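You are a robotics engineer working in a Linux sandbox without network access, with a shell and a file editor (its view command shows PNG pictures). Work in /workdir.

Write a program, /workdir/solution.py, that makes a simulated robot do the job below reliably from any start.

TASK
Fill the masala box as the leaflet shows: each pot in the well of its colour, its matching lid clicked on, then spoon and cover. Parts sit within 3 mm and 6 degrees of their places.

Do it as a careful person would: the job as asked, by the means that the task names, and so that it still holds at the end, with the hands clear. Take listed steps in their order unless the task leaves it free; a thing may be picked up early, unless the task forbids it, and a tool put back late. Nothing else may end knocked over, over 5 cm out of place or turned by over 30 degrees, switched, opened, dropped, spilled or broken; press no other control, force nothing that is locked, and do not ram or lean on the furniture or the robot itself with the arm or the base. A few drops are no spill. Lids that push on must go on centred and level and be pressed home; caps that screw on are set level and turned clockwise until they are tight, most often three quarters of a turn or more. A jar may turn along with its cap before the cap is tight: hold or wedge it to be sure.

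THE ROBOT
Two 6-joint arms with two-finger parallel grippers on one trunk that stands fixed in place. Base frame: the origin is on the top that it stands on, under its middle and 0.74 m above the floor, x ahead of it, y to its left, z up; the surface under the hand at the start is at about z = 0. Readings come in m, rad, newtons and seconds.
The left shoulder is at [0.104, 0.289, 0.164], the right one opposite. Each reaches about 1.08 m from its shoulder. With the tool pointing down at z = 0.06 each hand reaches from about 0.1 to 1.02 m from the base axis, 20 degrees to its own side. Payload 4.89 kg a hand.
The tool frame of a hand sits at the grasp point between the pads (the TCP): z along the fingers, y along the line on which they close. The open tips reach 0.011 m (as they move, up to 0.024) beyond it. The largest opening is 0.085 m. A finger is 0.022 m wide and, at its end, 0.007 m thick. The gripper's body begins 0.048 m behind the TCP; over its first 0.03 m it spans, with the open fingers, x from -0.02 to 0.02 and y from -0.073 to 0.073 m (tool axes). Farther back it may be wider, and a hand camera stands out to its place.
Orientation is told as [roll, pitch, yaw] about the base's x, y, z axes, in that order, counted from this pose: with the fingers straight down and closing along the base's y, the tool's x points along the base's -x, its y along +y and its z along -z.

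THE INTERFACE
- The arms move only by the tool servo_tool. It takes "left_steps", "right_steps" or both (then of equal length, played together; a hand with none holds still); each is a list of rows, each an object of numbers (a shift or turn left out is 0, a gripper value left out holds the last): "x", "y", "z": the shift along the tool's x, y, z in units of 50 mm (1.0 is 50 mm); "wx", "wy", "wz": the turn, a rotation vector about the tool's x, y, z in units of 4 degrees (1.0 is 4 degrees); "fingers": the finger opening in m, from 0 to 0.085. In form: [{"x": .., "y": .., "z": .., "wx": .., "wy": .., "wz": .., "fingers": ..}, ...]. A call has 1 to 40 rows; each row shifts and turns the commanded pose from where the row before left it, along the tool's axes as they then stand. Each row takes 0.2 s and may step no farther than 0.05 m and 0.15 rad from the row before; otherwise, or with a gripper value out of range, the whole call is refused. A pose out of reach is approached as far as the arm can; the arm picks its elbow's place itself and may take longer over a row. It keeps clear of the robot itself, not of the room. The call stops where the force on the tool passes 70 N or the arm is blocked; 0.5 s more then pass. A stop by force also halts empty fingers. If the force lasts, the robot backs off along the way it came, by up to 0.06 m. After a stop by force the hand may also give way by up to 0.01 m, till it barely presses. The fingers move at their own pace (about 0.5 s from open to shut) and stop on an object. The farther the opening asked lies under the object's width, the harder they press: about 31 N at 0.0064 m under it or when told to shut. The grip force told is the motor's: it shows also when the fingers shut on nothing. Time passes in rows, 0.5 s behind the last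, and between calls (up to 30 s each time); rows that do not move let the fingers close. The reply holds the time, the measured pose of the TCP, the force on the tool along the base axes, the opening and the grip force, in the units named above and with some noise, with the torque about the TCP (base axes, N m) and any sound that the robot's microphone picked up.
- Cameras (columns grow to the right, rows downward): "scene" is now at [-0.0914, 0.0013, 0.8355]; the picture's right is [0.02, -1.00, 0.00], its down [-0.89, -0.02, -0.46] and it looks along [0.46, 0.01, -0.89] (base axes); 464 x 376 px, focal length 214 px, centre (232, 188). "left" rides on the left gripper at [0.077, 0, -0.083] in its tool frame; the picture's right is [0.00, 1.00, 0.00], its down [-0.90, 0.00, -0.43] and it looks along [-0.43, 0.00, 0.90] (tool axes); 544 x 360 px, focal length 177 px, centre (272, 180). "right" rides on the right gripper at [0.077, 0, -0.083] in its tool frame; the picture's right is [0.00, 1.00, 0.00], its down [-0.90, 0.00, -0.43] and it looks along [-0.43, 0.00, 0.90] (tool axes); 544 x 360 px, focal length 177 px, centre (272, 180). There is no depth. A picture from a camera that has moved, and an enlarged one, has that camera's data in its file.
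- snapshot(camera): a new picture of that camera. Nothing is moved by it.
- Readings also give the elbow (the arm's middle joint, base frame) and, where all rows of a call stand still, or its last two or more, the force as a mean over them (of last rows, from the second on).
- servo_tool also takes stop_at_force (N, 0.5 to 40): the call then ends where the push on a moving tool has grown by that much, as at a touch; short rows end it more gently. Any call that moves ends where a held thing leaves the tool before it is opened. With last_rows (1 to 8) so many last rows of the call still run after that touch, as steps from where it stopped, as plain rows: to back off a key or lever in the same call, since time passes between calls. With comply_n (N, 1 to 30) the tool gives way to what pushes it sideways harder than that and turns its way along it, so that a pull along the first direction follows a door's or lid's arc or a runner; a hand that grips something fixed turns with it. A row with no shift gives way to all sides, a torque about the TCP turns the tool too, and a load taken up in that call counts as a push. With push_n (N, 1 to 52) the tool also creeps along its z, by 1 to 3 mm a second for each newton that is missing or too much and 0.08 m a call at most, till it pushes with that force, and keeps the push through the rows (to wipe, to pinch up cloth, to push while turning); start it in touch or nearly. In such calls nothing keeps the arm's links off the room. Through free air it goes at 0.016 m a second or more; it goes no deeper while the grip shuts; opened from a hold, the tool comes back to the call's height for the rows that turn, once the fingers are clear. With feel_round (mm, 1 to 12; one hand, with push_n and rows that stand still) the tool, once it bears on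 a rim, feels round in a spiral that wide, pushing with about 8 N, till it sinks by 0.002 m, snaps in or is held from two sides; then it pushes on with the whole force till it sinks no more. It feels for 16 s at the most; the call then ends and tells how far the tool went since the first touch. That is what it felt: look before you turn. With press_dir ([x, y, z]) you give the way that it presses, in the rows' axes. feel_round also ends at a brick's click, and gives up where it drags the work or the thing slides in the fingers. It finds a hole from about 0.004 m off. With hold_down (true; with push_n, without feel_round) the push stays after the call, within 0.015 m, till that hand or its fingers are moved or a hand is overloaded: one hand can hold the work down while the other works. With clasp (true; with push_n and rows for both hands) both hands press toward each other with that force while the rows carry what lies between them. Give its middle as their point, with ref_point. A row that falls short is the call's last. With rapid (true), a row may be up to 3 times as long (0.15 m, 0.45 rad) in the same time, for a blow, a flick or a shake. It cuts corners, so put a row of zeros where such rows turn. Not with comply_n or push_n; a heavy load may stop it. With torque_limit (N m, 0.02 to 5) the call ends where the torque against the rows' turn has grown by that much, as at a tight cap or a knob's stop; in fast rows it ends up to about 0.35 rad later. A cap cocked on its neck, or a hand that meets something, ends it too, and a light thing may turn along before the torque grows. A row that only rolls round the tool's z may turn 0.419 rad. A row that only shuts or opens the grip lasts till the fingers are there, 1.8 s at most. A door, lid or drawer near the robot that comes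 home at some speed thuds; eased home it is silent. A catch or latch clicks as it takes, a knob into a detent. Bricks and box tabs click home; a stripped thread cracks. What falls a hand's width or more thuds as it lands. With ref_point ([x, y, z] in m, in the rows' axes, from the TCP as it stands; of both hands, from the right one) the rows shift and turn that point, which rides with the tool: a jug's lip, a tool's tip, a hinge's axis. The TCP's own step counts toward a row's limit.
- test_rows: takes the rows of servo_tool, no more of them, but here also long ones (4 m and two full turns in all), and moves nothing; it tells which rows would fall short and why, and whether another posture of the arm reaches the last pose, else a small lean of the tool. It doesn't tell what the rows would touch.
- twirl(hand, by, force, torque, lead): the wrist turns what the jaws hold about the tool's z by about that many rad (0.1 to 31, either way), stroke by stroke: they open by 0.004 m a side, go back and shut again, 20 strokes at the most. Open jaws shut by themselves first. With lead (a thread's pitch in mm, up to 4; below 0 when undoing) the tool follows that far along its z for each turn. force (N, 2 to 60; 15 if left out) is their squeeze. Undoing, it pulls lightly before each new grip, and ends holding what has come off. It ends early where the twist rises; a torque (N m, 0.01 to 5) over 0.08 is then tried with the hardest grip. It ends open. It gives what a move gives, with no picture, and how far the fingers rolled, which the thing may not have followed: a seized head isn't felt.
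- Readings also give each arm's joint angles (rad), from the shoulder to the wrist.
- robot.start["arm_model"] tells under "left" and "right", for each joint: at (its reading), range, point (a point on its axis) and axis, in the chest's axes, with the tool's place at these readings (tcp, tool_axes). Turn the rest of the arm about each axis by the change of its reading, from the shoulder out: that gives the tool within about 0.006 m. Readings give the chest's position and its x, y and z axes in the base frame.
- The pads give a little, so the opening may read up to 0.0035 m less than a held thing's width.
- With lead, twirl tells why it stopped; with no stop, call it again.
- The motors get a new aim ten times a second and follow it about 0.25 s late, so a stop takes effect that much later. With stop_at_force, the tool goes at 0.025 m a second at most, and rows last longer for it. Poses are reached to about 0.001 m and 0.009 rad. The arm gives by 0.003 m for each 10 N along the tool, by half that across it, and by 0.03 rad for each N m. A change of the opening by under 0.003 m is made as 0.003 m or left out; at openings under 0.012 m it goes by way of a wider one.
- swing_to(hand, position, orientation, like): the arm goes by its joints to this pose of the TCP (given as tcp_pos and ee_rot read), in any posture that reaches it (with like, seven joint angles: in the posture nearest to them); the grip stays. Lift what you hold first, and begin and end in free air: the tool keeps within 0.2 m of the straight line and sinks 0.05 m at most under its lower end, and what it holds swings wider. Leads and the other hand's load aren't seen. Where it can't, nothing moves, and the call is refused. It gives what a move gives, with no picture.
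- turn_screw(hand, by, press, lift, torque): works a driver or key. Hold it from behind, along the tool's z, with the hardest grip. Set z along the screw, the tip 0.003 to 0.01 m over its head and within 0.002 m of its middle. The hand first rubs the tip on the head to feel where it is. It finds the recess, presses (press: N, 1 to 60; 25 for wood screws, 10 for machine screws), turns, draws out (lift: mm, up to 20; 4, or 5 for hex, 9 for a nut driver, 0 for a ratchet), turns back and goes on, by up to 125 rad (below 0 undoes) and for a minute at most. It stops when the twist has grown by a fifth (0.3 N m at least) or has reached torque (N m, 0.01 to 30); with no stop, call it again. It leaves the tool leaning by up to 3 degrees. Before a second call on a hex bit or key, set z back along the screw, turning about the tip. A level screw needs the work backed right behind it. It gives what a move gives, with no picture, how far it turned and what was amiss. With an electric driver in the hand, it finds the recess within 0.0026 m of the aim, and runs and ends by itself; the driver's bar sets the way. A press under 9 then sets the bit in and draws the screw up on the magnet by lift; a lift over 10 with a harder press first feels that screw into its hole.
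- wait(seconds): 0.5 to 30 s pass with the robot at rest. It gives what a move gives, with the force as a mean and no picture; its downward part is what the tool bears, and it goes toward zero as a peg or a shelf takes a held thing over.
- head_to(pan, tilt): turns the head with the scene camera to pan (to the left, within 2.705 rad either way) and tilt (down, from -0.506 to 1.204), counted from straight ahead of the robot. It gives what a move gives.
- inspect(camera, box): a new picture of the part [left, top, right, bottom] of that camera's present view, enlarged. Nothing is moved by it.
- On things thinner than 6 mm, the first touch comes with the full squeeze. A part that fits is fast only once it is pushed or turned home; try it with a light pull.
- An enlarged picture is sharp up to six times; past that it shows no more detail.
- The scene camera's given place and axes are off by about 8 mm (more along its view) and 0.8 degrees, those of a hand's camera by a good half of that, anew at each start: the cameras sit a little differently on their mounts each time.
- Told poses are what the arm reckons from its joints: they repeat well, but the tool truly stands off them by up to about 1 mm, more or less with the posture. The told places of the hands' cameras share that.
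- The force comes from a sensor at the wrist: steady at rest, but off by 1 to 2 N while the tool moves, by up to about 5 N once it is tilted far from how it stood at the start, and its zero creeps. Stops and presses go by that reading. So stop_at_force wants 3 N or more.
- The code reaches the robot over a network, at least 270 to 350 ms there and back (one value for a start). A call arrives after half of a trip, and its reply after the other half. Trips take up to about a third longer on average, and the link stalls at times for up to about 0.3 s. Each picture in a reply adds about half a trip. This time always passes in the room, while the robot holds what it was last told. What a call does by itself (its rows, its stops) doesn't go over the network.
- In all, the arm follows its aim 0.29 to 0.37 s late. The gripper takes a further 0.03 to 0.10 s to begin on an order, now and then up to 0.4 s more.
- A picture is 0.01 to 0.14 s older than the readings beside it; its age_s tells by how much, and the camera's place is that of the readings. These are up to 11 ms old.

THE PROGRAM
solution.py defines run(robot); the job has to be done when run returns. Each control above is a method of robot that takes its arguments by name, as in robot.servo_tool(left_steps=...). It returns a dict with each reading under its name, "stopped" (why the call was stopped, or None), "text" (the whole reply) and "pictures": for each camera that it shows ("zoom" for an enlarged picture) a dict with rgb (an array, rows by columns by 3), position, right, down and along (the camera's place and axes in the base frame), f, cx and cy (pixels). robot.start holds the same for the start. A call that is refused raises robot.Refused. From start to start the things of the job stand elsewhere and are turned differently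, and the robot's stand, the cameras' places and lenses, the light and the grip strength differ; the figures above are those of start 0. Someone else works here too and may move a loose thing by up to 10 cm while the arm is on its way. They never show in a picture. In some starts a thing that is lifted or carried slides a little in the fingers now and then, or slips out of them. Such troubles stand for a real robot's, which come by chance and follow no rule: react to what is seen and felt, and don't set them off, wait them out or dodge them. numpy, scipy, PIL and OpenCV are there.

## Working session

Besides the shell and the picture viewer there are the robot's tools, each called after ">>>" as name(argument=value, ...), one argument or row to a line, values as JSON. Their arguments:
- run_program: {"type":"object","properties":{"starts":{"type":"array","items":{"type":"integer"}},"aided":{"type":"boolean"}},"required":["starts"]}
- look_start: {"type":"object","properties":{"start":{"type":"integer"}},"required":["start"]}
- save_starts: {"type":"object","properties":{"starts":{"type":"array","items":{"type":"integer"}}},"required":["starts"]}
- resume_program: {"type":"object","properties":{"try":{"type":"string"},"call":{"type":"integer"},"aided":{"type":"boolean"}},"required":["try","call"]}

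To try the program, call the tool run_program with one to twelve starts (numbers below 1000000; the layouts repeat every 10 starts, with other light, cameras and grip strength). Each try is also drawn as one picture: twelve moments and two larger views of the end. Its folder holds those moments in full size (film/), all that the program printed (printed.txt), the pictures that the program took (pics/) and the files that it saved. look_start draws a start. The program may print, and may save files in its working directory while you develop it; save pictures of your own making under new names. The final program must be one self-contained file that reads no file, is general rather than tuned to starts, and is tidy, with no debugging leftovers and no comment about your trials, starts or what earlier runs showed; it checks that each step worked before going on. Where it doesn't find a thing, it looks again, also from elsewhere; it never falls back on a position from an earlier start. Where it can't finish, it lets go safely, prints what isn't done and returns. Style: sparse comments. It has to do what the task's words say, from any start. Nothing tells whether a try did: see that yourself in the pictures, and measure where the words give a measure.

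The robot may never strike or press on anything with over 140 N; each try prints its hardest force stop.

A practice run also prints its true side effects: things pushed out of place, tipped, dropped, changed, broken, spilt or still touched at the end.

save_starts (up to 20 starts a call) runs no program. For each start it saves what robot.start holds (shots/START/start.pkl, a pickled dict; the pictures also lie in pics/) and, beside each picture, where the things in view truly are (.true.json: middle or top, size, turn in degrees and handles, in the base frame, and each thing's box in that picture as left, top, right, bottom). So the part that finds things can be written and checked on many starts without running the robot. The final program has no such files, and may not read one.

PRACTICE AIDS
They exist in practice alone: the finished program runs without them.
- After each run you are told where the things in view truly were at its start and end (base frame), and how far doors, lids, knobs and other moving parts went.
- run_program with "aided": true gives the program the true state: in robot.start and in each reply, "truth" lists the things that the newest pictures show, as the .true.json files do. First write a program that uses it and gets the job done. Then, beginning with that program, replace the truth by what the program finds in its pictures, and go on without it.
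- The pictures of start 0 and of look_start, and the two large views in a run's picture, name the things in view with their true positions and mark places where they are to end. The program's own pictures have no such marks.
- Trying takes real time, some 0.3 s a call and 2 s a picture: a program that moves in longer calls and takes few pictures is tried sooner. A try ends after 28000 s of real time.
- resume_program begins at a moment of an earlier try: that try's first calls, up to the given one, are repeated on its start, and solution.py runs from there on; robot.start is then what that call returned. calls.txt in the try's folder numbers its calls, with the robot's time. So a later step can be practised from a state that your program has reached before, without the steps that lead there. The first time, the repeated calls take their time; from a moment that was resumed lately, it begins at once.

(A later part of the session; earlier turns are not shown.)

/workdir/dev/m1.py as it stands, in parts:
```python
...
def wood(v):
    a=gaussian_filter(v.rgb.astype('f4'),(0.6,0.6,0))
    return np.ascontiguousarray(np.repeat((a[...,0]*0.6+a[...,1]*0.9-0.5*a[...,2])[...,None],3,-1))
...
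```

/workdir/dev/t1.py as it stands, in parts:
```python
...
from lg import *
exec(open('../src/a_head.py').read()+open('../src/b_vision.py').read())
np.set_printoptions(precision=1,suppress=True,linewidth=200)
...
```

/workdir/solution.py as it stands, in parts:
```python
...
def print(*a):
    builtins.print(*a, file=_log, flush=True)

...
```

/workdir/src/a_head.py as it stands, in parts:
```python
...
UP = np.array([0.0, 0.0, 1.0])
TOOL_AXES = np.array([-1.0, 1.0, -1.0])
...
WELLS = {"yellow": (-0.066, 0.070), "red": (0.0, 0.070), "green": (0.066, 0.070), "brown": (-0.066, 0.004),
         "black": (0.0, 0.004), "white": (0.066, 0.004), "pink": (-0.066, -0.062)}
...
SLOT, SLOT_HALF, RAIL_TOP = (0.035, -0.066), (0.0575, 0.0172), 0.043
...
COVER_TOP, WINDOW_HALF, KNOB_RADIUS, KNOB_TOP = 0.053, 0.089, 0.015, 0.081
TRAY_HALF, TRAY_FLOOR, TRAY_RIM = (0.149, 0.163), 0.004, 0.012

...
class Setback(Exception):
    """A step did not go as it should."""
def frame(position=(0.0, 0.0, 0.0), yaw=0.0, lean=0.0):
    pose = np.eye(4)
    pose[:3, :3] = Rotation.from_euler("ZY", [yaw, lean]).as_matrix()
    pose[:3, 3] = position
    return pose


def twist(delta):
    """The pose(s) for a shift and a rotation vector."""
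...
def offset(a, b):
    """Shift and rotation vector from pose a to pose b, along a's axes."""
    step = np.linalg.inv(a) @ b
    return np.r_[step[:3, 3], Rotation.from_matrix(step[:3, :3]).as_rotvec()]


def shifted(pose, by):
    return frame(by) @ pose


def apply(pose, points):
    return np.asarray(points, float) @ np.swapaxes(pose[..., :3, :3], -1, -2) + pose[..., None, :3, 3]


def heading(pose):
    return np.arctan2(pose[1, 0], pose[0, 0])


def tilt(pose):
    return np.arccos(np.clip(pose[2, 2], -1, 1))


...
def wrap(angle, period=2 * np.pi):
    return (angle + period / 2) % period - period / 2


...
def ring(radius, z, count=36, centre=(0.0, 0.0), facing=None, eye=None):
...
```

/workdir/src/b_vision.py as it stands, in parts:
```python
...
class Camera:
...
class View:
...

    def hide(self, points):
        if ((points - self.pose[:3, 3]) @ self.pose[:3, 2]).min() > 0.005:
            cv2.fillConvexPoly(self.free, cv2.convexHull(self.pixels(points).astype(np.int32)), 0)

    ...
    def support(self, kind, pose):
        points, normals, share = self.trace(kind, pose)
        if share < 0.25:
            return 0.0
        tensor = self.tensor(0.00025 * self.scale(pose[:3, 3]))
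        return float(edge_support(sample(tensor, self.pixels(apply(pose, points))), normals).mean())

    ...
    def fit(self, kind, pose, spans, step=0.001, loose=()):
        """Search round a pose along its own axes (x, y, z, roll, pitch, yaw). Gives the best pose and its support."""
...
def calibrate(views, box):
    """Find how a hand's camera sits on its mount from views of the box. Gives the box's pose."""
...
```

View /workdir/v/a.png

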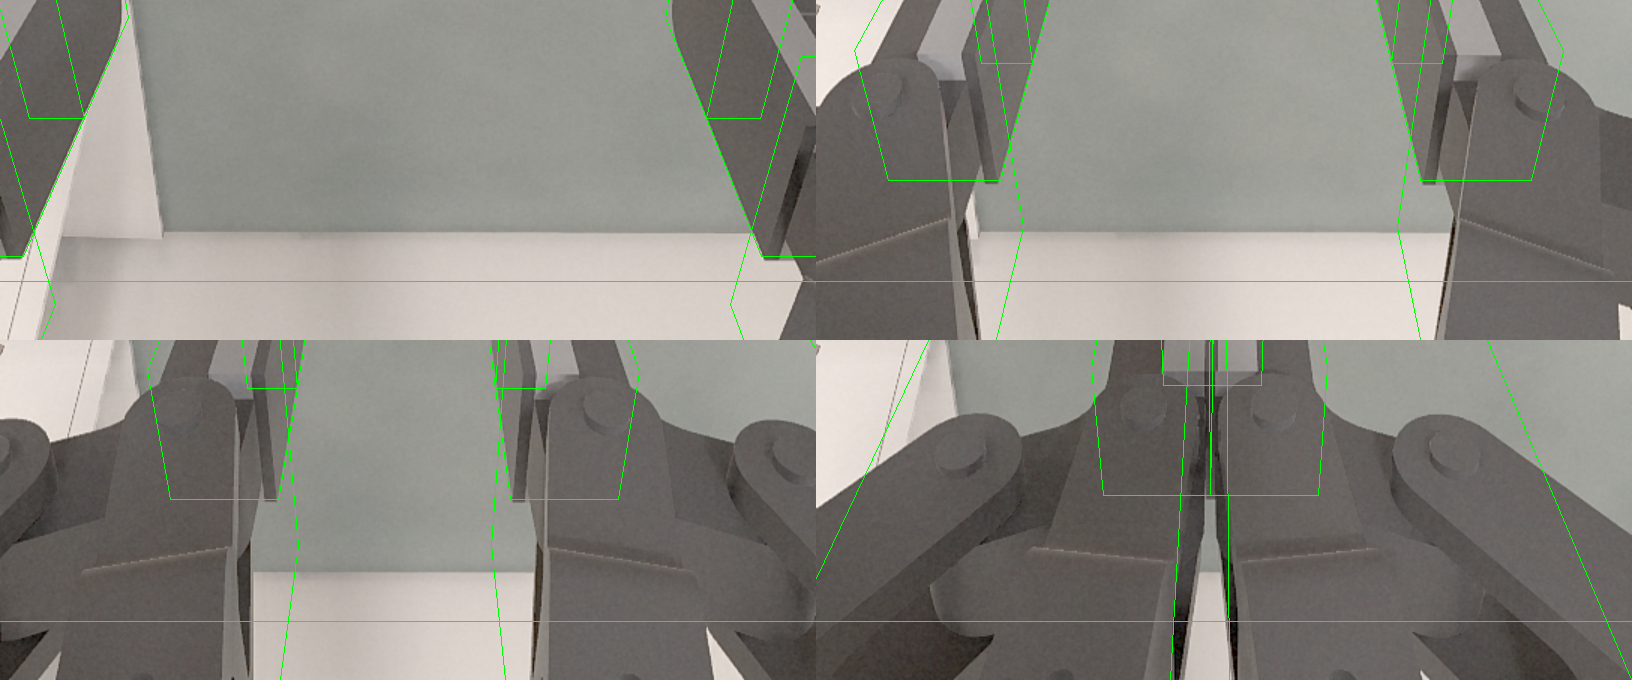

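```bash
cd /workdir; python3 - <<'E'
import re
p='src/a_head.py'; s=open(p).read()
s=s.replace("TRAY_HALF, TRAY_FLOOR, TRAY_RIM = (0.149, 0.163)","TRAY_HALF, TRAY_FLOOR, TRAY_RIM = (0.150, 0.161)")
open(p,'w').write(s)
p='src/b_vision.py'; s=open(p).read()
s=s.replace('''    def hide(self, points):''','''    def window(self, points):
        """The box of the picture to enlarge so as to show these points."""
        size = np.array(self.rgb.shape[1::-1])
        pixels = np.clip(self.pixels(points), 0, size)
        low, high = pixels.min(0), pixels.max(0)
        extent = size * np.clip(((high - low) / size).max(), 1 / 6, 1)
        corner = np.clip((low + high - extent) / 2, 0, size - extent)
        return [int(round(value)) for value in (*corner, *(corner + extent))]

    def hide(self, points):''')
open(p,'w').write(s)
E
cat > src/c_arm.py <<'E'


def tip_reach(gap):
    """How far the finger tips stand out beyond the TCP."""
    return np.interp(gap, (0.014, 0.03, 0.046, 0.053, 0.063, 0.085), (0.0242, 0.0234, 0.0216, 0.0204, 0.018, 0.0108))


def hand_blocks(gap):
    """The fingers, palm and camera as boxes (low and high corner) in the hand's frame."""
    y, z = gap / 2, -tip_reach(gap)
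    finger = np.array([[(-0.011, y, z), (0.011, y + 0.0075, z + 0.019)],
                       [(-0.011, y, z + 0.019), (0.011, y + 0.014, z + 0.038)],
                       [(-0.02, y - 0.002, z + 0.036), (0.02, 0.05 + 0.27 * gap, 0.078)]])
    body = [[(-0.03, -0.045, 0.055), (0.04, 0.045, 0.2)], [(-0.105, -0.045, 0.065), (-0.03, 0.045, 0.13)]]
    return np.sort(np.vstack([finger, finger * (1, -1, 1), body]), axis=1)


class Arm:
    WRIST, SIDE_STEP, NEAREST, TURN_LIMIT = 0.242, 0.134, 0.27, 2.8

    def __init__(self, robot, side):
        self.robot, self.side, self.camera = robot, side, Camera()
        self.foot = np.add(robot.start["chest position"], robot.start["arm_model"][side]["point"][0])[:2]
        self.note(robot.start)
        self.lens = View(robot.start["pictures"][side], self.camera)
        self.eye = np.linalg.inv(self.pose) @ self.lens.told

    def note(self, reply, aim=None):
        """Take in a reply. The motors follow their aim in small steps, so the aim is kept beside the pose."""
        self.pose = frame(reply[self.side + "_tcp_pos"])
        self.pose[:3, :3] = Rotation.from_euler("xyz", reply[self.side + "_ee_rot"]).as_matrix()
        self.gap, self.force = reply[self.side + "_finger_gap"], np.array(reply[self.side + "_wrist_force"])
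        slack = np.repeat([0.00055, 0.0052], 3)
        self.aim = self.pose if aim is None else self.pose @ twist(np.clip(offset(self.pose, aim), -slack, slack))

    @staticmethod
    def row(before, after):
        step = offset(before, after) * np.r_[TOOL_AXES / 0.05, TOOL_AXES / np.radians(4)]
        return dict(zip(("x", "y", "z", "wx", "wy", "wz"), map(float, step)))

    def play(self, rows, aim, **options):
        reply = self.robot.servo_tool(**{self.side + "_steps": rows}, **options)
        self.note(reply, None if reply["stopped"] else aim)
        return reply

    def move(self, *poses, step=0.04, fingers=None, **options):
        """Go through these poses in straight lines. Gives the last reply."""
        way = [self.aim]
        for pose in poses:
            start, delta = way[-1], offset(way[-1], pose)
            count = int(max(np.linalg.norm(delta[:3]) / step, np.linalg.norm(delta[3:]) / 0.14)) + 1
            way += [start @ twist(delta * share) for share in np.arange(1, count + 1) / count]
        extra = {} if fingers is None else {"fingers": float(fingers)}
        for first in range(0, len(way) - 1, 40):
            part = way[first:first + 41]
            reply = self.play([self.row(a, b) | extra for a, b in itertools.pairwise(part)], part[-1], **options)
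            if reply["stopped"]:
                break
        return reply

    def reach(self, *poses, **options):
        reply = self.move(*poses, **options)
        miss = offset(self.pose, poses[-1])
        if reply["stopped"] or np.linalg.norm(miss[:3]) > 0.006 or np.linalg.norm(miss[3:]) > 0.05:
            raise Setback(f"the {self.side} hand did not arrive ({reply['stopped'] or 'out of reach'})")

    def wrist(self, pose):
        return pose[:2, 3] + self.WRIST * pose[:2, 2] - self.foot

    def plane(self, wrist):
        """The heading at which the last joint is in the middle of its range."""
        lead = np.arcsin(min(1, self.SIDE_STEP / np.linalg.norm(wrist)))
        return np.arctan2(wrist[1], wrist[0]) + (lead if self.side == "left" else -lead)

    def posture(self, pose):
        wrist = self.wrist(pose)
        return np.r_[wrist, pose[2, 3], wrap(heading(pose) - self.plane(wrist)), np.arctan2(-pose[2, 0], pose[2, 2])]

    def suits(self, pose):
        posture = self.posture(pose)
        return np.linalg.norm(posture[:2]) >= self.NEAREST and abs(posture[3]) < self.TURN_LIMIT

    def route(self, goal, height):
        """A way up to a safe height, round the arm's own foot and down to the goal."""
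        ends = [shifted(pose, UP * max(0, height - pose[2, 3])) for pose in (self.aim, goal)]
        a, b = map(self.posture, ends)
        count = int(max(np.linalg.norm((b - a)[:3]) / 0.035, np.abs(b - a)[3:].max() / 0.11)) + 1
        way = []
        for values in np.linspace(a, b, count + 1)[1:-1]:
            wrist = values[:2] * max(1, self.NEAREST / np.linalg.norm(values[:2]))
            pose = frame(yaw=self.plane(wrist) + values[3], lean=values[4])
            way.append(shifted(pose, (*(wrist - self.wrist(pose)), values[2])))
        return [ends[0], *way, ends[1], goal]

    def can_follow(self, poses):
        way = [self.aim, *poses[:-4][::1 + len(poses) // 10], *poses[-4:]]
        rows = [self.row(a, b) for a, b in itertools.pairwise(way)]
        return "fall short" not in self.robot.test_rows(**{self.side + "_steps": rows})["text"]

    def travel(self, goal, height, **options):
        self.reach(*self.route(goal, height), step=0.049, **options)

    def grip(self, opening):
        self.play([{"fingers": float(opening)}], self.aim)

    def look(self, points=None):
        """A picture from the hand's camera, enlarged round these points, with the fingers masked."""
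        if points is None:
            picture = self.robot.snapshot(camera=self.side)["pictures"][self.side]
        else:
            self.lens.told = self.pose @ self.eye
            picture = self.robot.inspect(camera=self.side, box=self.lens.window(points))["pictures"]["zoom"]
        view = View(picture, self.camera)
        self.pose = view.told @ np.linalg.inv(self.eye)
        for low, high in hand_blocks(self.gap)[:-1]:
            view.hide(apply(self.pose, list(itertools.product(*zip(low - 0.0007, np.minimum(high + 0.0007, 0.08))))))
        return view
E
cat > dev/wrap.py <<'E'


# ---- dev only ----
import pickle as _pickle, traceback as _tb, builtins as _bi, time as _time
_log = open("dev.txt", "w"); _views = []; _state = dict(n=0, t=0.0, truth={})
def log(*a):
    _bi.print(f"[{_state['n']} {_state['t']:.0f}s]", *a, file=_log, flush=True)
def mm(v): return "(" + ",".join("%.1f" % (x * 1e3) for x in np.ravel(v)) + ")"
def ps(p): return mm(p[:3, 3]) + "y%.1f t%.1f" % (np.degrees(heading(p)), np.degrees(tilt(p)))
class Spy:
    def __init__(s, robot):
        s._r = robot; s.start = robot.start; s.Refused = robot.Refused; s._see(robot.start)
    def _see(s, r):
        _state["t"] = r.get("time_s", _state["t"])
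        for t in r.get("truth", []) or []: _state["truth"][t["name"]] = t
    def __getattr__(s, name):
        def call(**k):
            r = getattr(s._r, name)(**k); _state["n"] += 1; s._see(r)
            if name == "servo_tool":
                side = "left" if "left_steps" in k else "right"
                opts = {a: b for a, b in k.items() if not a.endswith("_steps")}
                extra = {a: b for a, b in r.items() if a not in s.start and a != "truth"}
                log("  mv", side[0], len(k[side + "_steps"]), opts or "", mm(r[side + "_tcp_pos"]), np.round(r[side + "_ee_rot"], 2), "F", r[side + "_wrist_force"], "gap", r[side + "_finger_gap"], r[side + "_grasp_force"], r["stopped"] or "", extra or "")
            elif name == "test_rows" and "fall short" in r["text"]:
                log("  test", r["text"][:200].replace("\n", " "))
            return r
        return call
_look = Arm.look
def _spy_look(self, *a, **k):
    view = _look(self, *a, **k)
    view.n = _state["n"]
    _views.append(dict(n=view.n, side=self.side, jpg=cv2.imencode(".png", view.rgb)[1], told=view.told.copy(), f=view.focus, c=view.centre + 0.5, hand=self.pose.copy(), gap=self.gap, mount=self.camera.mount.copy(), wood=self.camera.wood.copy(), truth=dict(_state["truth"])))
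    return view
Arm.look = _spy_look
_fit = View.fit; _fits = []
def _spy_fit(self, kind, pose, *a, **k):
    out = _fit(self, kind, pose, *a, **k)
    _fits.append(dict(n=getattr(self, "n", -1), kind=kind, guess=pose.copy(), pose=out[0].copy(), q=out[1], args=a, kw=k, free=np.packbits(self.free > 0.5)))
    log("  fit", getattr(self, "n", -1), kind, ps(out[0]), "q%.2f" % out[1], "moved", mm((out[0] - pose)[:3, 3]))
    return out
View.fit = _spy_fit
_run = run
def run(robot):
    try:
        _run(Spy(robot))
    except Exception:
        log(_tb.format_exc()); _bi.print("CRASH", _tb.format_exc()[-600:])
    finally:
        _pickle.dump(dict(views=_views, fits=_fits), open("views.pkl", "wb"))
E
cat > dev/x1.py <<'E'


def tp(name):
    t = _state["truth"][name]; return frame((*t["centre"][:2], t["foot_top_z"][0]), np.radians(t["yaw"]))
def around(pose, r, h):
    return apply(pose, np.vstack([ring(r, 0, 12)[:, :3], ring(r, h, 12)[:, :3]]))
def tr(name): log("TRUTH", name, _state["truth"].get(name))
def calib(arm, box, yaws):
    views = []
    for yaw, side, z in yaws:
        arm.travel(frame(box[:3, 3] + UP * z, yaw) @ frame((0.02, side, 0)), 0.16)
        views.append(arm.look(around(box, 0.15, 0.04)))
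    box = calibrate(views, box); log("calib", mm(offset(np.eye(4), arm.camera.mount)), ps(box), [round(v.support("box", box), 2) for v in views])
    return box
def run(robot):
    L, R = Arm(robot, "left"), Arm(robot, "right")
    R.travel(frame((0.42, -0.3, 0.5)), 0.3)
    box = calib(L, tp("masala box base"), [(0.9, 0.05, 0.17), (0, 0, 0.13), (-1.2, -0.05, 0.17), (-1.2, 0.05, 0.13)])
    def pick(kind, name, yaw, opening, tips, width):
        p = tp(name); p = frame(p[:3, 3], heading(p) if kind == "spoon" else yaw)
        H = lambda p: frame(p[:3, 3] + UP * (tips + tip_reach(width)), heading(p))
        L.travel(shifted(H(p), UP * 0.07), 0.13, fingers=opening)
        v = L.look(around(p, 0.04 if kind != "spoon" else 0.065, 0.046 if kind == "pot" else 0.012))
        p, q = v.fit(kind, p, (0.004, 0.004, 0, 0, 0, 0.04 if kind == "spoon" else 0), loose=(2,))
        p[2, 3] = 0.004
        L.move(shifted(H(p), UP * 0.02)); L.move(H(p), stop_at_force=5)
        v = L.look(around(p, 0.03 if kind != "spoon" else 0.06, 0.046 if kind == "pot" else 0.012)); p, q = v.fit(kind, p, (0.002, 0.002, 0, 0, 0, 0), loose=(2,))
        held = np.linalg.inv(L.pose) @ p; log("held before", ps(held))
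        L.grip(0); L.move(shifted(L.pose, UP * 0.08))
        p = L.pose @ held
        v = L.look(around(p, 0.03 if kind != "spoon" else 0.06, 0.046 if kind == "pot" else 0.012)); p, q = v.fit(kind, p, (0.002, 0.002, 0.002, 0, 0.04, 0), loose=(5,) if kind == "spoon" else ())
        held = np.linalg.inv(L.pose) @ p; log("held after", ps(held)); tr(name)
        return held
    def hover(held, xy, z, yaw):
        nonlocal box
        goal = lambda z: frame(apply(box, [(*xy, z)])[0], heading(box) + yaw) @ np.linalg.inv(held)
        L.travel(goal(0.075) @ frame((0.05, 0, 0)), 0.13)
        v = L.look(around(box, 0.15, 0.04)); box, q = v.fit("box", box, (0.003, 0.003, 0, 0, 0, 0.01))
        L.move(goal(0.075), goal(z))
        log("residual", mm(offset(L.pose, goal(z))))
        return goal
    for colour, name, wy in (("yellow", "turmeric pot", 0.75), ("red", "chilli pot", 1.25)):
        held = pick("pot", name, 0.785 if colour == "yellow" else -0.785, 0.062, 0.037, 0.046)
        goal = hover(held, WELLS[colour], 0.042, np.pi * wy)
        v = L.look(around(L.pose @ held, 0.04, 0.046)); v.fit("pot", L.pose @ held, (0.001, 0.001, 0.001, 0, 0.02, 0)); v.fit("box", box, (0.001, 0.001, 0, 0, 0, 0))
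        L.move(goal(0.0), step=0.003, stop_at_force=5)
        log("pot at", ps(L.pose @ held))
        L.look(around(L.pose @ held, 0.04, 0.046))
        L.grip(0.06); L.move(shifted(L.pose, UP * 0.06))
        p = frame(apply(box, [(*WELLS[colour], 0.012)])[0])
        v = L.look(around(p, 0.045, 0.046)); v.fit("pot", p, (0.002, 0.002, 0.008, 0, 0, 0)); tr(name)
    held = pick("lid", "yellow spice lid", 0.785, 0.068, 0.0025, 0.0526)
    top = _state["truth"]["turmeric pot"]["foot_top_z"][1]
    goal = hover(held, WELLS["yellow"], top + 0.004, np.pi * 0.75)
    L.look(around(L.pose @ held, 0.04, 0.012))
    for k in range(22):
        r = L.play([{"z": 0.02}, {}, {}], None); log("lid z", mm((L.pose @ held)[2, 3]), r["text"][-150:].replace("\n", " ") if "sound" in r["text"] or "click" in r["text"] else "")
        if L.force[2] > 38: break
    L.look(around(L.pose @ held, 0.04, 0.012)); tr("yellow spice lid")
    L.grip(0.066); L.move(shifted(L.pose, UP * 0.07))
    p = frame(apply(box, [(*WELLS["yellow"], top - 0.008)])[0])
    v = L.look(around(p, 0.045, 0.012)); v.fit("lid", p, (0.002, 0.002, 0.006, 0, 0, 0)); tr("yellow spice lid")
    held = pick("lid", "red spice lid", 0.785, 0.068, 0.0025, 0.0526)
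    goal = hover(held, WELLS["red"], top + 0.004, np.pi * 1.25)
    L.move(goal(top - 0.012), step=0.002, stop_at_force=3); log("lid z", mm((L.pose @ held)[2, 3]))
    L.grip(0.066); L.move(shifted(L.pose, UP * 0.07))
    p = frame(apply(box, [(*WELLS["red"], top - 0.005)])[0])
    v = L.look(around(p, 0.045, 0.012)); v.fit("lid", p, (0.002, 0.002, 0.006, 0, 0, 0)); tr("red spice lid")
    L.move(frame((*p[:2, 3], top + 0.016 + 0.024), heading(L.pose)), fingers=0)
    L.move(shifted(L.pose, -0.02 * UP), step=0.002, stop_at_force=3)
    for k in range(16):
        r = L.play([{"z": 0.02}, {}, {}], None); log("tip z", mm(L.pose[2, 3] - 0.024), r["text"][-150:].replace("\n", " ") if "sound" in r["text"] or "click" in r["text"] else "")
        if L.force[2] > 38: break
    L.move(shifted(L.pose, UP * 0.07)); L.grip(0.066)
    v = L.look(around(p, 0.045, 0.012)); v.fit("lid", p, (0.002, 0.002, 0.006, 0, 0, 0)); tr("red spice lid")
    held = pick("spoon", "wooden spice spoon", 0, 0.03, 0.006, 0.012)
    goal = hover(held, SLOT, 0.048, 0)
    L.look(around(L.pose @ held, 0.07, 0.012))
    L.move(goal(0.03), step=0.002, stop_at_force=3); log("spoon at", ps(L.pose @ held))
    L.grip(0.026); L.move(shifted(L.pose, UP * 0.07))
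    p = box @ frame((*SLOT, 0.038)); v = L.look(around(p, 0.07, 0.012)); v.fit("spoon", p, (0.004, 0.003, 0, 0, 0, 0.04), loose=(2,)); tr("wooden spice spoon")
    L.travel(frame((0.33, 0.45, 0.3)), 0.2)
    box = calib(R, box, [(-0.9, -0.05, 0.17), (0, 0, 0.13), (1.2, 0.05, 0.17), (1.2, -0.05, 0.13)])
    c = tp("masala box cover"); yaw = wrap(heading(c), np.pi / 2); c = frame(c[:3, 3], yaw)
    R.travel(frame(c[:3, 3] + UP * 0.2, yaw), 0.2, fingers=0.05)
    v = R.look(around(c, 0.16, 0.05)); c, q = v.fit("cover", c, (0.004, 0.004, 0, 0, 0, 0.03), loose=(2,)); c[2, 3] = 0
    H = frame(c[:3, 3] + UP * (0.064 + tip_reach(0.03)), heading(c))
    R.move(shifted(H, UP * 0.03)); R.move(H, stop_at_force=5); R.look()
    held = np.linalg.inv(R.pose) @ c
    R.grip(0); R.move(shifted(R.pose, UP * 0.085), step=0.015)
    v = R.look(); p, q = v.fit("cover", R.pose @ held, (0.002, 0.002, 0, 0, 0.03, 0.02), loose=(2, 3)); tr("masala box cover")
    held = np.linalg.inv(R.pose) @ p; log("held", ps(held))
    goal = lambda z: frame(box[:3, 3] + UP * z, heading(box) + np.pi) @ np.linalg.inv(held)
    R.travel(goal(0.085), 0.17)
    v = R.look(); v.fit("cover", R.pose @ held, (0.002, 0.002, 0, 0, 0.03, 0.02), loose=(2, 3)); v.fit("box", box, (0.003, 0.003, 0, 0, 0, 0.01))
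    R.move(goal(0.045), step=0.005, stop_at_force=5); R.look()
    R.move(goal(0.0), step=0.003, stop_at_force=8); log("cover at", ps(R.pose @ held)); R.look()
    R.grip(0.05); R.move(shifted(R.pose, UP * 0.12)); v = R.look(); v.fit("cover", box @ frame((0, 0, 0.02)), (0.002, 0.002, 0.008, 0, 0, 0.01), 0.002); tr("masala box cover"); tr("masala box base")
E
cat > dev/mk.sh <<'E'
#!/bin/bash
# mk.sh [extra files...] : build solution.py
cd /workdir; cat src/a_head.py src/b_vision.py src/c_arm.py "$@" > solution.py; python3 -m py_compile solution.py && wc -l solution.py
E
chmod +x dev/mk.sh; dev/mk.sh dev/x1.py dev/wrap.py
```

```text
711 solution.py
```

>>> run_program(
  starts=[0],
  aided=true,
)

```text
start 0: the program ran to its end; ended at 279 s after 159 calls; force stops 0; side effects: none; picture: runs/010_start0/film.png
truly, at the start (base frame, m): masala box base middle [0.331, -0.008, 0.022], turned -178.0 degrees; turmeric pot middle [0.459, 0.329, 0.027], turned -90.0 degrees; chilli pot middle [0.388, 0.407, 0.027], turned -90.0 degrees; fenugreek pot middle [0.459, 0.173, 0.027], turned -90.0 degrees; cumin pot middle [0.388, 0.251, 0.027], turned -90.0 degrees; mustard pot middle [0.459, 0.407, 0.027], turned -90.0 degrees; salt pot middle [0.388, 0.329, 0.027], turned -90.0 degrees; rock salt pot middle [0.459, 0.251, 0.027], turned -90.0 degrees; wooden spice spoon middle [0.282, 0.407, 0.011], turned 0.0 degrees; masala box cover middle [0.354, -0.297, 0.042], turned -90.0 degrees; yellow spice lid middle [0.247, 0.251, 0.01], turned 90.0 degrees; red spice lid middle [0.318, 0.173, 0.01], turned 90.0 degrees; green spice lid middle [0.388, 0.173, 0.01], turned 90.0 degrees; black spice lid middle [0.318, 0.251, 0.01], turned 90.0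 degrees; white spice lid middle [0.249, 0.163, 0.01], turned -84.0 degrees; pink spice lid middle [0.284, 0.337, 0.01], turned -117.0 degrees
truly, at the end (base frame, m): masala box base middle [0.331, -0.008, 0.022], turned -178.0 degrees; turmeric pot middle [0.4, -0.076, 0.043], turned -178.0 degrees; chilli pot middle [0.333, -0.078, 0.043], turned 1.0 degrees; fenugreek pot middle [0.459, 0.173, 0.027], turned -90.0 degrees; cumin pot middle [0.388, 0.251, 0.027], turned -90.0 degrees; mustard pot middle [0.459, 0.407, 0.027], turned -90.0 degrees; salt pot middle [0.388, 0.329, 0.027], turned -90.0 degrees; rock salt pot middle [0.459, 0.251, 0.027], turned -90.0 degrees; wooden spice spoon middle [0.282, 0.407, 0.011], turned 0.0 degrees; masala box cover middle [0.332, -0.008, 0.062], turned -88.0 degrees; yellow spice lid middle [0.4, -0.077, 0.064], turned 1.0 degrees; red spice lid middle [0.333, -0.078, 0.063], turned 91.0 degrees; green spice lid middle [0.388, 0.173, 0.01], turned 90.0 degrees; brown spice lid middle [0.141, 0.294, 0.006], turned 97.0 degrees; black spice lid middle [0.318, 0.251, 0.01], turned 90.0 degrees; white spice lid middle [0.249, 0.163, 0.01], turned -84.0 degrees
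```

```bash
cd /workdir; cut -c1-210 runs/010_start0/dev.txt | sed 's/  mv / mv /' | awk 'NR<=112'
```

```text
[1 3s]  mv r 10  (419.7,-300.3,500.5) [ 0.  0. -0.] F [-0.1, 0.5, 0.1] gap 0.0852 0.0  {"right joints allow a turn about the tool's z of": [2.967, -2.967]}
[2 8s]  mv l 20  (304.1,38.7,169.7) [-0.   0.   0.9] F [0.4, 0.9, 0.5] gap 0.0852 0.1  {"left joints allow a turn about the tool's z of": [4.538, -1.396]}
[4 12s]  mv l 11  (350.9,-7.9,129.4) [0. 0. 0.] F [0.0, 0.0, 0.5] gap 0.0852 0.0  {"left joints allow a turn about the tool's z of": [3.665, -2.269]}
[6 16s]  mv l 12  (291.5,-44.8,169.7) [ 0.   0.  -1.2] F [0.3, 0.4, -0.1] gap 0.0852 0.1  {"left joints allow a turn about the tool's z of": [2.618, -3.316]}
[8 18s]  mv l 5  (384.7,-8.7,129.9) [ 0.   0.  -1.2] F [0.2, 0.2, 0.5] gap 0.0852 0.0  {"left joints allow a turn about the tool's z of": [2.443, -3.491]}
[9 18s]   fit 3 box (335.0,-6.9,-2.2)y-178.6 t0.1 q0.84 moved (4.0,1.1,-2.2)
[9 18s]   fit 5 box (335.5,-10.8,-2.4)y-178.6 t0.3 q0.83 moved (4.5,-2.8,-2.4)
[9 18s]   fit 7 box (331.5,-14.3,-2.4)y-178.6 t0.3 q0.82 moved (0.5,-6.3,-2.4)
[9 18s]   fit 9 box (331.4,-13.9,-2.7)y-178.6 t0.3 q0.82 moved (0.4,-5.9,-2.7)
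[9 18s] calib (1.2,-2.0,-3.9,3.9,1.3,-2.7) (331.2,-9.4,0.0)y-178.4 t0.0 [0.84, 0.83, 0.82, 0.82]
[10 25s]  mv l 24  (459.1,329.4,131.6) [ 0.   -0.    0.78] F [-0.5, -0.1, 0.1] gap 0.0624 0.1  {"left joints allow a turn about the tool's z of": [3.665, -2.269]}
[11 25s]   fit 11 pot (459.8,327.6,3.8)y45.0 t0.0 q0.66 moved (0.8,-1.4,-0.2)
[12 28s]  mv l 2  (459.4,327.8,82.4) [0.   0.   0.78] F [-0.2, 0.4, 0.9] gap 0.0624 0.0  {"left joints allow a turn about the tool's z of": [3.665, -2.269]}
[13 30s]  mv l 1 {'stop_at_force': 5} (459.6,327.7,62.7) [0.   0.   0.78] F [0.2, -0.3, 0.7] gap 0.0624 0.0  {"left joints allow a turn about the tool's z of": [3.665, -2.269]}
[14 30s]   fit 14 pot (459.9,327.7,3.5)y45.0 t0.0 q0.71 moved (0.2,0.2,-0.5)
[14 30s] held before (1.2,-0.6,-59.3)y-0.0 t0.0
[15 32s]  mv l 1  (459.6,327.6,63.1) [ 0.   -0.    0.78] F [-0.9, -0.4, 3.9] gap 0.046 30.6  {'left_mean force': [-0.45, -0.25, 2.68], 'right_mean force': [-0.14, 0.36, 0.03], "left joints allow a turn about t
[16 34s]  mv l 3  (459.0,327.8,142.6) [0.   0.   0.78] F [-0.1, 0.3, -0.5] gap 0.046 30.5  {"left joints allow a turn about the tool's z of": [3.665, -2.269]}
[17 34s]   fit 17 pot (459.2,325.8,83.6)y45.0 t2.2 q0.75 moved (-1.0,-2.5,0.3)
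[17 34s] held after (-0.5,-1.7,-59.0)y-0.0 t2.2
[17 34s] TRUTH turmeric pot {'name': 'turmeric pot', 'centre': [0.459, 0.328, 0.107], 'size': [0.046, 0.046, 0.046], 'yaw': -90.0, 'tilt': 0, 'foot_top_z': [0.084, 0.13]}
[18 38s]  mv l 15  (435.2,-109.5,135.1) [-0.   -0.04 -0.75] F [0.4, 0.0, -0.1] gap 0.046 30.2  {"left joints allow a turn about the tool's z of": [2.967, -2.967]}
[19 38s]   fit 19 box (331.2,-9.2,0.0)y-178.4 t0.0 q0.86 moved (-0.1,0.2,0.0)
[20 41s]  mv l 3  (398.9,-74.6,101.3) [-0.   -0.04 -0.75] F [0.2, 0.0, -0.4] gap 0.046 30.3  {"left joints allow a turn about the tool's z of": [2.967, -2.967]}
[20 41s] residual (0.3,-0.1,-0.4,2.3,0.7,-6.2)
[21 41s]   fit 21 pot (400.1,-77.6,42.0)y-43.1 t0.1 q0.75 moved (0.1,-0.1,-0.0)
[21 41s]   fit 21 box (331.2,-9.2,0.0)y-178.4 t0.0 q0.00 moved (0.0,0.0,0.0)
[22 43s]  mv l 15 {'stop_at_force': 5} (398.1,-74.9,94.2) [-0.   -0.04 -0.75] F [-1.5, -0.3, -0.9] gap 0.046 30.9 stopped in row 5 (left hand): the force on the tool changed by as much as was asked; the comman
[22 43s] pot at (397.9,-77.5,35.3)y-43.0 t0.2
[24 45s]  mv l 1  (399.3,-74.6,95.5) [-0.   -0.04 -0.75] F [0.2, 0.2, -0.1] gap 0.0595 0.0  {'left_mean force': [-0.24, -0.05, -0.07], 'right_mean force': [-0.16, 0.37, 0.03], "left joints allow a turn about t
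[25 47s]  mv l 2  (399.3,-74.8,156.0) [-0.   -0.04 -0.75] F [0.2, -0.3, -0.3] gap 0.06 0.1  {"left joints allow a turn about the tool's z of": [2.967, -2.967]}
[26 47s]   fit 26 pot (399.6,-78.7,19.2)y0.0 t0.0 q0.63 moved (0.6,-1.2,7.2)
[26 47s] TRUTH turmeric pot {'name': 'turmeric pot', 'centre': [0.399, -0.077, 0.043], 'size': [0.046, 0.046, 0.046], 'yaw': -178.0, 'tilt': 0, 'foot_top_z': [0.02, 0.066]}
[27 52s]  mv l 16  (391.1,407.2,133.2) [-0.   -0.   -0.79] F [0.1, 0.0, 0.2] gap 0.0628 0.0  {"left joints allow a turn about the tool's z of": [1.745, -4.189]}
[28 52s]   fit 28 pot (388.8,405.7,3.8)y-45.0 t0.0 q0.67 moved (0.8,-1.3,-0.2)
[29 54s]  mv l 2  (389.7,405.3,83.0) [-0.   -0.   -0.79] F [0.3, 0.3, 0.2] gap 0.0628 0.0  {"left joints allow a turn about the tool's z of": [1.745, -4.189]}
[30 56s]  mv l 1 {'stop_at_force': 5} (389.0,405.5,63.5) [ 0.    0.   -0.78] F [0.0, -0.1, 1.1] gap 0.0628 0.2  {"left joints allow a turn about the tool's z of": [1.745, -4.189]}
[31 56s]   fit 31 pot (388.9,405.4,3.5)y-45.0 t0.0 q0.70 moved (0.1,-0.4,-0.5)
[31 56s] held before (-0.9,-1.3,-60.1)y-0.1 t0.4
[32 58s]  mv l 1  (389.1,405.6,63.8) [ 0.    0.   -0.78] F [0.0, 0.2, 0.7] gap 0.046 30.9  {'left_mean force': [0.12, -0.05, 0.84], 'right_mean force': [-0.15, 0.34, 0.06], "left joints allow a turn about the 
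[33 60s]  mv l 3  (389.1,405.5,143.7) [ 0.01  0.   -0.78] F [-0.2, 0.1, -0.9] gap 0.046 30.9  {"left joints allow a turn about the tool's z of": [1.745, -4.189]}
[34 60s]   fit 34 pot (387.5,406.0,83.5)y-45.0 t2.1 q0.76 moved (-0.4,0.4,-0.1)
[34 60s] held after (-2.5,-2.0,-59.7)y-0.1 t2.1
[34 60s] TRUTH chilli pot {'name': 'chilli pot', 'centre': [0.388, 0.407, 0.107], 'size': [0.046, 0.046, 0.046], 'yaw': -90.0, 'tilt': 0, 'foot_top_z': [0.084, 0.13]}
[35 67s]  mv l 27  (366.5,-41.8,135.6) [ 0.   -0.04  0.81] F [0.0, 1.0, -0.8] gap 0.046 31.0  {"left joints allow a turn about the tool's z of": [4.538, -1.396]}
[36 67s]   fit 36 box (331.4,-9.1,0.0)y-178.5 t0.0 q0.67 moved (0.3,0.1,0.0)
[37 69s]  mv l 3  (332.0,-77.5,101.4) [ 0.   -0.04  0.81] F [-0.1, 0.3, -0.2] gap 0.046 30.6  {"left joints allow a turn about the tool's z of": [4.712, -1.396]}
[37 69s] residual (0.1,-0.4,0.4,1.9,4.3,-0.0)
[38 69s]   fit 38 pot (332.4,-79.4,41.9)y46.6 t0.4 q0.77 moved (0.0,-0.2,0.4)
[38 69s]   fit 38 box (331.3,-9.2,0.0)y-178.5 t0.0 q0.56 moved (-0.1,-0.1,0.0)
[39 73s]  mv l 15 {'stop_at_force': 5} (332.2,-77.4,80.1) [ 0.   -0.04  0.81] F [0.5, 0.4, 0.7] gap 0.046 30.8 stopped in row 10 (left hand): the force on the tool changed by as much as was asked; the commande
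[39 73s] pot at (333.4,-78.6,20.3)y46.5 t0.4
[41 75s]  mv l 1  (332.1,-77.4,80.1) [ 0.   -0.04  0.81] F [0.2, 0.2, 0.5] gap 0.0595 0.1  {'left_mean force': [0.1, 0.27, 0.42], 'right_mean force': [-0.12, 0.33, 0.01], "left joints allow a turn about the to
[42 76s]  mv l 2  (332.0,-77.2,140.9) [ 0.   -0.04  0.81] F [-0.1, 0.2, -0.5] gap 0.06 0.1  {"left joints allow a turn about the tool's z of": [4.712, -1.396]}
[43 76s]   fit 43 pot (332.7,-79.1,18.9)y0.0 t0.0 q0.61 moved (-0.6,0.0,6.9)
[43 76s] TRUTH chilli pot {'name': 'chilli pot', 'centre': [0.332, -0.078, 0.043], 'size': [0.046, 0.046, 0.046], 'yaw': 1.0, 'tilt': 0, 'foot_top_z': [0.02, 0.066]}
[44 81s]  mv l 12  (247.2,251.0,97.1) [-0.    0.    0.78] F [0.2, -0.2, 1.2] gap 0.0676 0.0  {"left joints allow a turn about the tool's z of": [4.014, -2.094]}
[45 81s]   fit 45 lid (248.2,250.0,3.2)y45.0 t0.0 q0.84 moved (1.2,-1.0,-0.8)
[46 83s]  mv l 2  (248.3,249.7,47.3) [0.   0.   0.78] F [0.4, 0.1, 0.8] gap 0.0676 0.1  {"left joints allow a turn about the tool's z of": [4.014, -2.094]}
[47 84s]  mv l 1 {'stop_at_force': 5} (248.4,249.7,26.8) [0.   0.   0.78] F [0.2, -0.1, 0.2] gap 0.0676 0.0  {"left joints allow a turn about the tool's z of": [4.014, -2.094]}
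[48 84s]   fit 48 lid (247.8,250.1,3.8)y45.0 t0.0 q0.81 moved (-0.4,0.1,-0.2)
[48 84s] held before (0.9,0.2,-22.9)y0.2 t0.3
[49 87s]  mv l 1  (248.4,249.7,27.0) [0.   0.   0.78] F [0.0, 0.0, 0.7] gap 0.0528 30.8  {'left_mean force': [-0.06, 0.07, 0.56], 'right_mean force': [-0.11, 0.22, 0.0], "left joints allow a turn about the too
[50 89s]  mv l 3  (248.7,249.5,106.9) [0.   0.   0.78] F [-0.3, 0.2, -0.1] gap 0.0528 30.3  {"left joints allow a turn about the tool's z of": [4.014, -2.094]}
[51 89s]   fit 51 lid (249.5,248.3,84.2)y45.0 t0.1 q0.80 moved (0.4,-1.9,0.2)
[51 89s] held after (0.8,-1.8,-22.5)y0.2 t0.3
[51 89s] TRUTH yellow spice lid {'name': 'yellow spice lid', 'centre': [0.249, 0.25, 0.091], 'size': [0.053, 0.053, 0.012], 'yaw': 90.0, 'tilt': 1, 'foot_top_z': [0.084, 0.097]}
[52 94s]  mv l 17  (436.3,-110.4,97.2) [-0.    0.   -0.76] F [0.0, -0.1, 0.3] gap 0.0528 30.2  {"left joints allow a turn about the tool's z of": [2.967, -2.967]}
[53 94s]   fit 53 box (330.9,-9.4,0.0)y-178.4 t0.0 q0.70 moved (-0.5,-0.3,0.0)
[54 96s]  mv l 3  (399.5,-76.0,92.7) [-0.    0.   -0.76] F [0.5, 0.3, -0.1] gap 0.0528 30.3  {"left joints allow a turn about the tool's z of": [2.967, -2.967]}
[54 96s] residual (-0.1,0.1,-0.2,2.5,1.7,3.5)
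[56 98s]  mv l 3  (399.4,-75.9,91.6) [-0.    0.   -0.76] F [0.2, 0.1, 0.3] gap 0.0528 30.1  {'left_mean force': [0.28, 0.12, 0.38], 'right_mean force': [-0.02, 0.19, -0.04], "left joints allow a turn about the
[56 98s] lid z (69.1) 
[57 100s]  mv l 3  (399.3,-76.0,90.5) [-0.    0.   -0.76] F [0.1, 0.0, 0.3] gap 0.0528 31.0  {'left_mean force': [0.28, 0.07, 0.42], 'right_mean force': [-0.02, 0.21, -0.02], "left joints allow a turn about th
[57 100s] lid z (68.0) 
[58 102s]  mv l 3  (399.2,-75.9,89.6) [-0.    0.   -0.76] F [0.1, 0.2, 0.6] gap 0.0528 30.9  {'left_mean force': [0.11, 0.07, 0.33], 'right_mean force': [-0.01, 0.19, 0.01], "left joints allow a turn about the
[58 102s] lid z (67.1) 
[59 103s]  mv l 3  (399.3,-76.0,88.5) [-0.    0.   -0.76] F [0.4, 0.2, 0.4] gap 0.0528 31.0  {'left_mean force': [0.01, 0.03, 0.38], 'right_mean force': [0.01, 0.2, -0.05], "left joints allow a turn about the 
[59 103s] lid z (66.0) 
[60 105s]  mv l 3  (399.1,-76.1,87.4) [-0.    0.   -0.76] F [0.2, -0.2, 0.6] gap 0.0528 30.6  {'left_mean force': [-0.06, -0.14, 0.6], 'right_mean force': [0.01, 0.17, -0.03], "left joints allow a turn about t
[60 105s] lid z (64.9) 
[61 107s]  mv l 3  (399.4,-76.1,86.2) [-0.    0.   -0.76] F [0.1, -0.2, 0.5] gap 0.0528 30.5  {'left_mean force': [-0.05, -0.3, 0.4], 'right_mean force': [0.02, 0.2, -0.03], "left joints allow a turn about the
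[61 107s] lid z (63.7) 
[62 108s]  mv l 3  (399.4,-75.7,85.1) [-0.    0.   -0.76] F [-0.5, -0.4, 0.3] gap 0.0528 31.1  {'left_mean force': [-0.29, -0.29, 0.37], 'right_mean force': [0.0, 0.2, 0.01], "left joints allow a turn about th
[62 108s] lid z (62.6) 
[63 110s]  mv l 3  (399.3,-76.0,84.2) [-0.    0.   -0.76] F [-0.1, -0.3, 0.3] gap 0.0528 30.8  {'left_mean force': [-0.25, -0.17, 0.42], 'right_mean force': [-0.03, 0.21, -0.03], "left joints allow a turn abou
[63 110s] lid z (61.7) 
[64 112s]  mv l 3  (399.5,-76.0,83.1) [-0.    0.   -0.76] F [-0.2, -0.3, 0.7] gap 0.0528 30.0  {'left_mean force': [-0.09, -0.11, 0.55], 'right_mean force': [-0.04, 0.19, 0.0], "left joints allow a turn about 
[64 112s] lid z (60.6) 
[65 113s]  mv l 3  (399.2,-75.8,82.1) [-0.    0.   -0.76] F [-0.1, 0.1, 0.5] gap 0.0528 30.4  {'left_mean force': [-0.07, -0.13, 0.37], 'right_mean force': [-0.03, 0.18, 0.02], "left joints allow a turn about 
[65 113s] lid z (59.6) 
[66 115s]  mv l 3  (399.2,-75.8,82.1) [-0.    0.   -0.76] F [-0.3, -0.2, 0.1] gap 0.0528 30.7  {'left_mean force': [-0.08, -0.15, 0.37], 'right_mean force': [0.0, 0.19, 0.02], "left joints allow a turn about t
[66 115s] lid z (59.6) 
[67 117s]  mv l 3  (399.3,-76.0,81.3) [-0.    0.   -0.76] F [-0.6, 0.0, 0.6] gap 0.0528 30.8  {'left_mean force': [-0.34, -0.05, 0.37], 'right_mean force': [-0.01, 0.2, 0.03], "left joints allow a turn about t
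[67 117s] lid z (58.8) 
[68 118s]  mv l 3  (399.4,-76.2,80.8) [-0.    0.   -0.76] F [-0.9, 0.2, 3.4] gap 0.0528 30.3  {'left_mean force': [-0.47, 0.28, 2.88], 'right_mean force': [-0.04, 0.23, 0.04], "left joints allow a turn about t
[68 118s] lid z (58.3) 
[69 120s]  mv l 3  (399.6,-76.2,80.5) [-0.    0.   -0.76] F [-0.7, 0.3, 5.3] gap 0.0528 30.9  {'left_mean force': [-0.72, 0.55, 5.13], 'right_mean force': [0.0, 0.18, 0.04], "left joints allow a turn about the
[69 120s] lid z (58.0) 
[70 122s]  mv l 3  (399.8,-76.4,80.4) [-0.    0.   -0.76] F [-1.0, 0.7, 7.8] gap 0.0528 30.8  {'left_mean force': [-1.13, 1.08, 7.59], 'right_mean force': [-0.01, 0.21, 0.06], "left joints allow a turn about t
[70 122s] lid z (57.9) 
[71 123s]  mv l 3  (400.0,-76.2,80.3) [-0.01  0.   -0.76] F [-1.2, -0.6, 9.5] gap 0.0528 30.6  {'left_mean force': [-1.33, -0.59, 9.53], 'right_mean force': [0.04, 0.18, 0.07], "left joints allow a turn about 
[71 123s] lid z (57.8) 
[72 125s]  mv l 3  (399.8,-76.4,80.3) [-0.    0.   -0.76] F [0.0, 1.7, 12.1] gap 0.0528 30.7  {'left_mean force': [-0.35, 1.52, 11.72], 'right_mean force': [0.01, 0.2, 0.02], "left joints allow a turn about th
[72 125s] lid z (57.8) 
[73 126s]  mv l 3  (400.1,-76.4,80.2) [-0.01  0.   -0.76] F [-1.7, -0.3, 14.2] gap 0.0528 30.8  {'left_mean force': [-1.74, 0.03, 13.89], 'right_mean force': [-0.05, 0.22, 0.03], "left joints allow a turn abou
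[73 126s] lid z (57.7) 
[74 128s]  mv l 3  (400.3,-76.3,80.3) [-0.01  0.   -0.76] F [-1.7, 0.1, 14.2] gap 0.0528 30.9  {'left_mean force': [-1.46, 0.11, 14.12], 'right_mean force': [0.0, 0.2, 0.05], "left joints allow a turn about th
[74 128s] lid z (57.8) 
[75 130s]  mv l 3  (400.2,-76.4,80.1) [-0.   -0.   -0.76] F [-0.7, 0.2, 16.4] gap 0.0528 30.2  {'left_mean force': [-0.5, 1.27, 16.28], 'right_mean force': [0.0, 0.21, 0.01], "left joints allow a turn about th
[75 130s] lid z (57.6) 
[76 131s]  mv l 3  (400.2,-76.4,79.9) [-0.   -0.   -0.76] F [-0.9, 0.4, 18.3] gap 0.0528 30.5  {'left_mean force': [-0.91, 0.61, 18.2], 'right_mean force': [0.01, 0.21, 0.02], "left joints allow a turn about t
```

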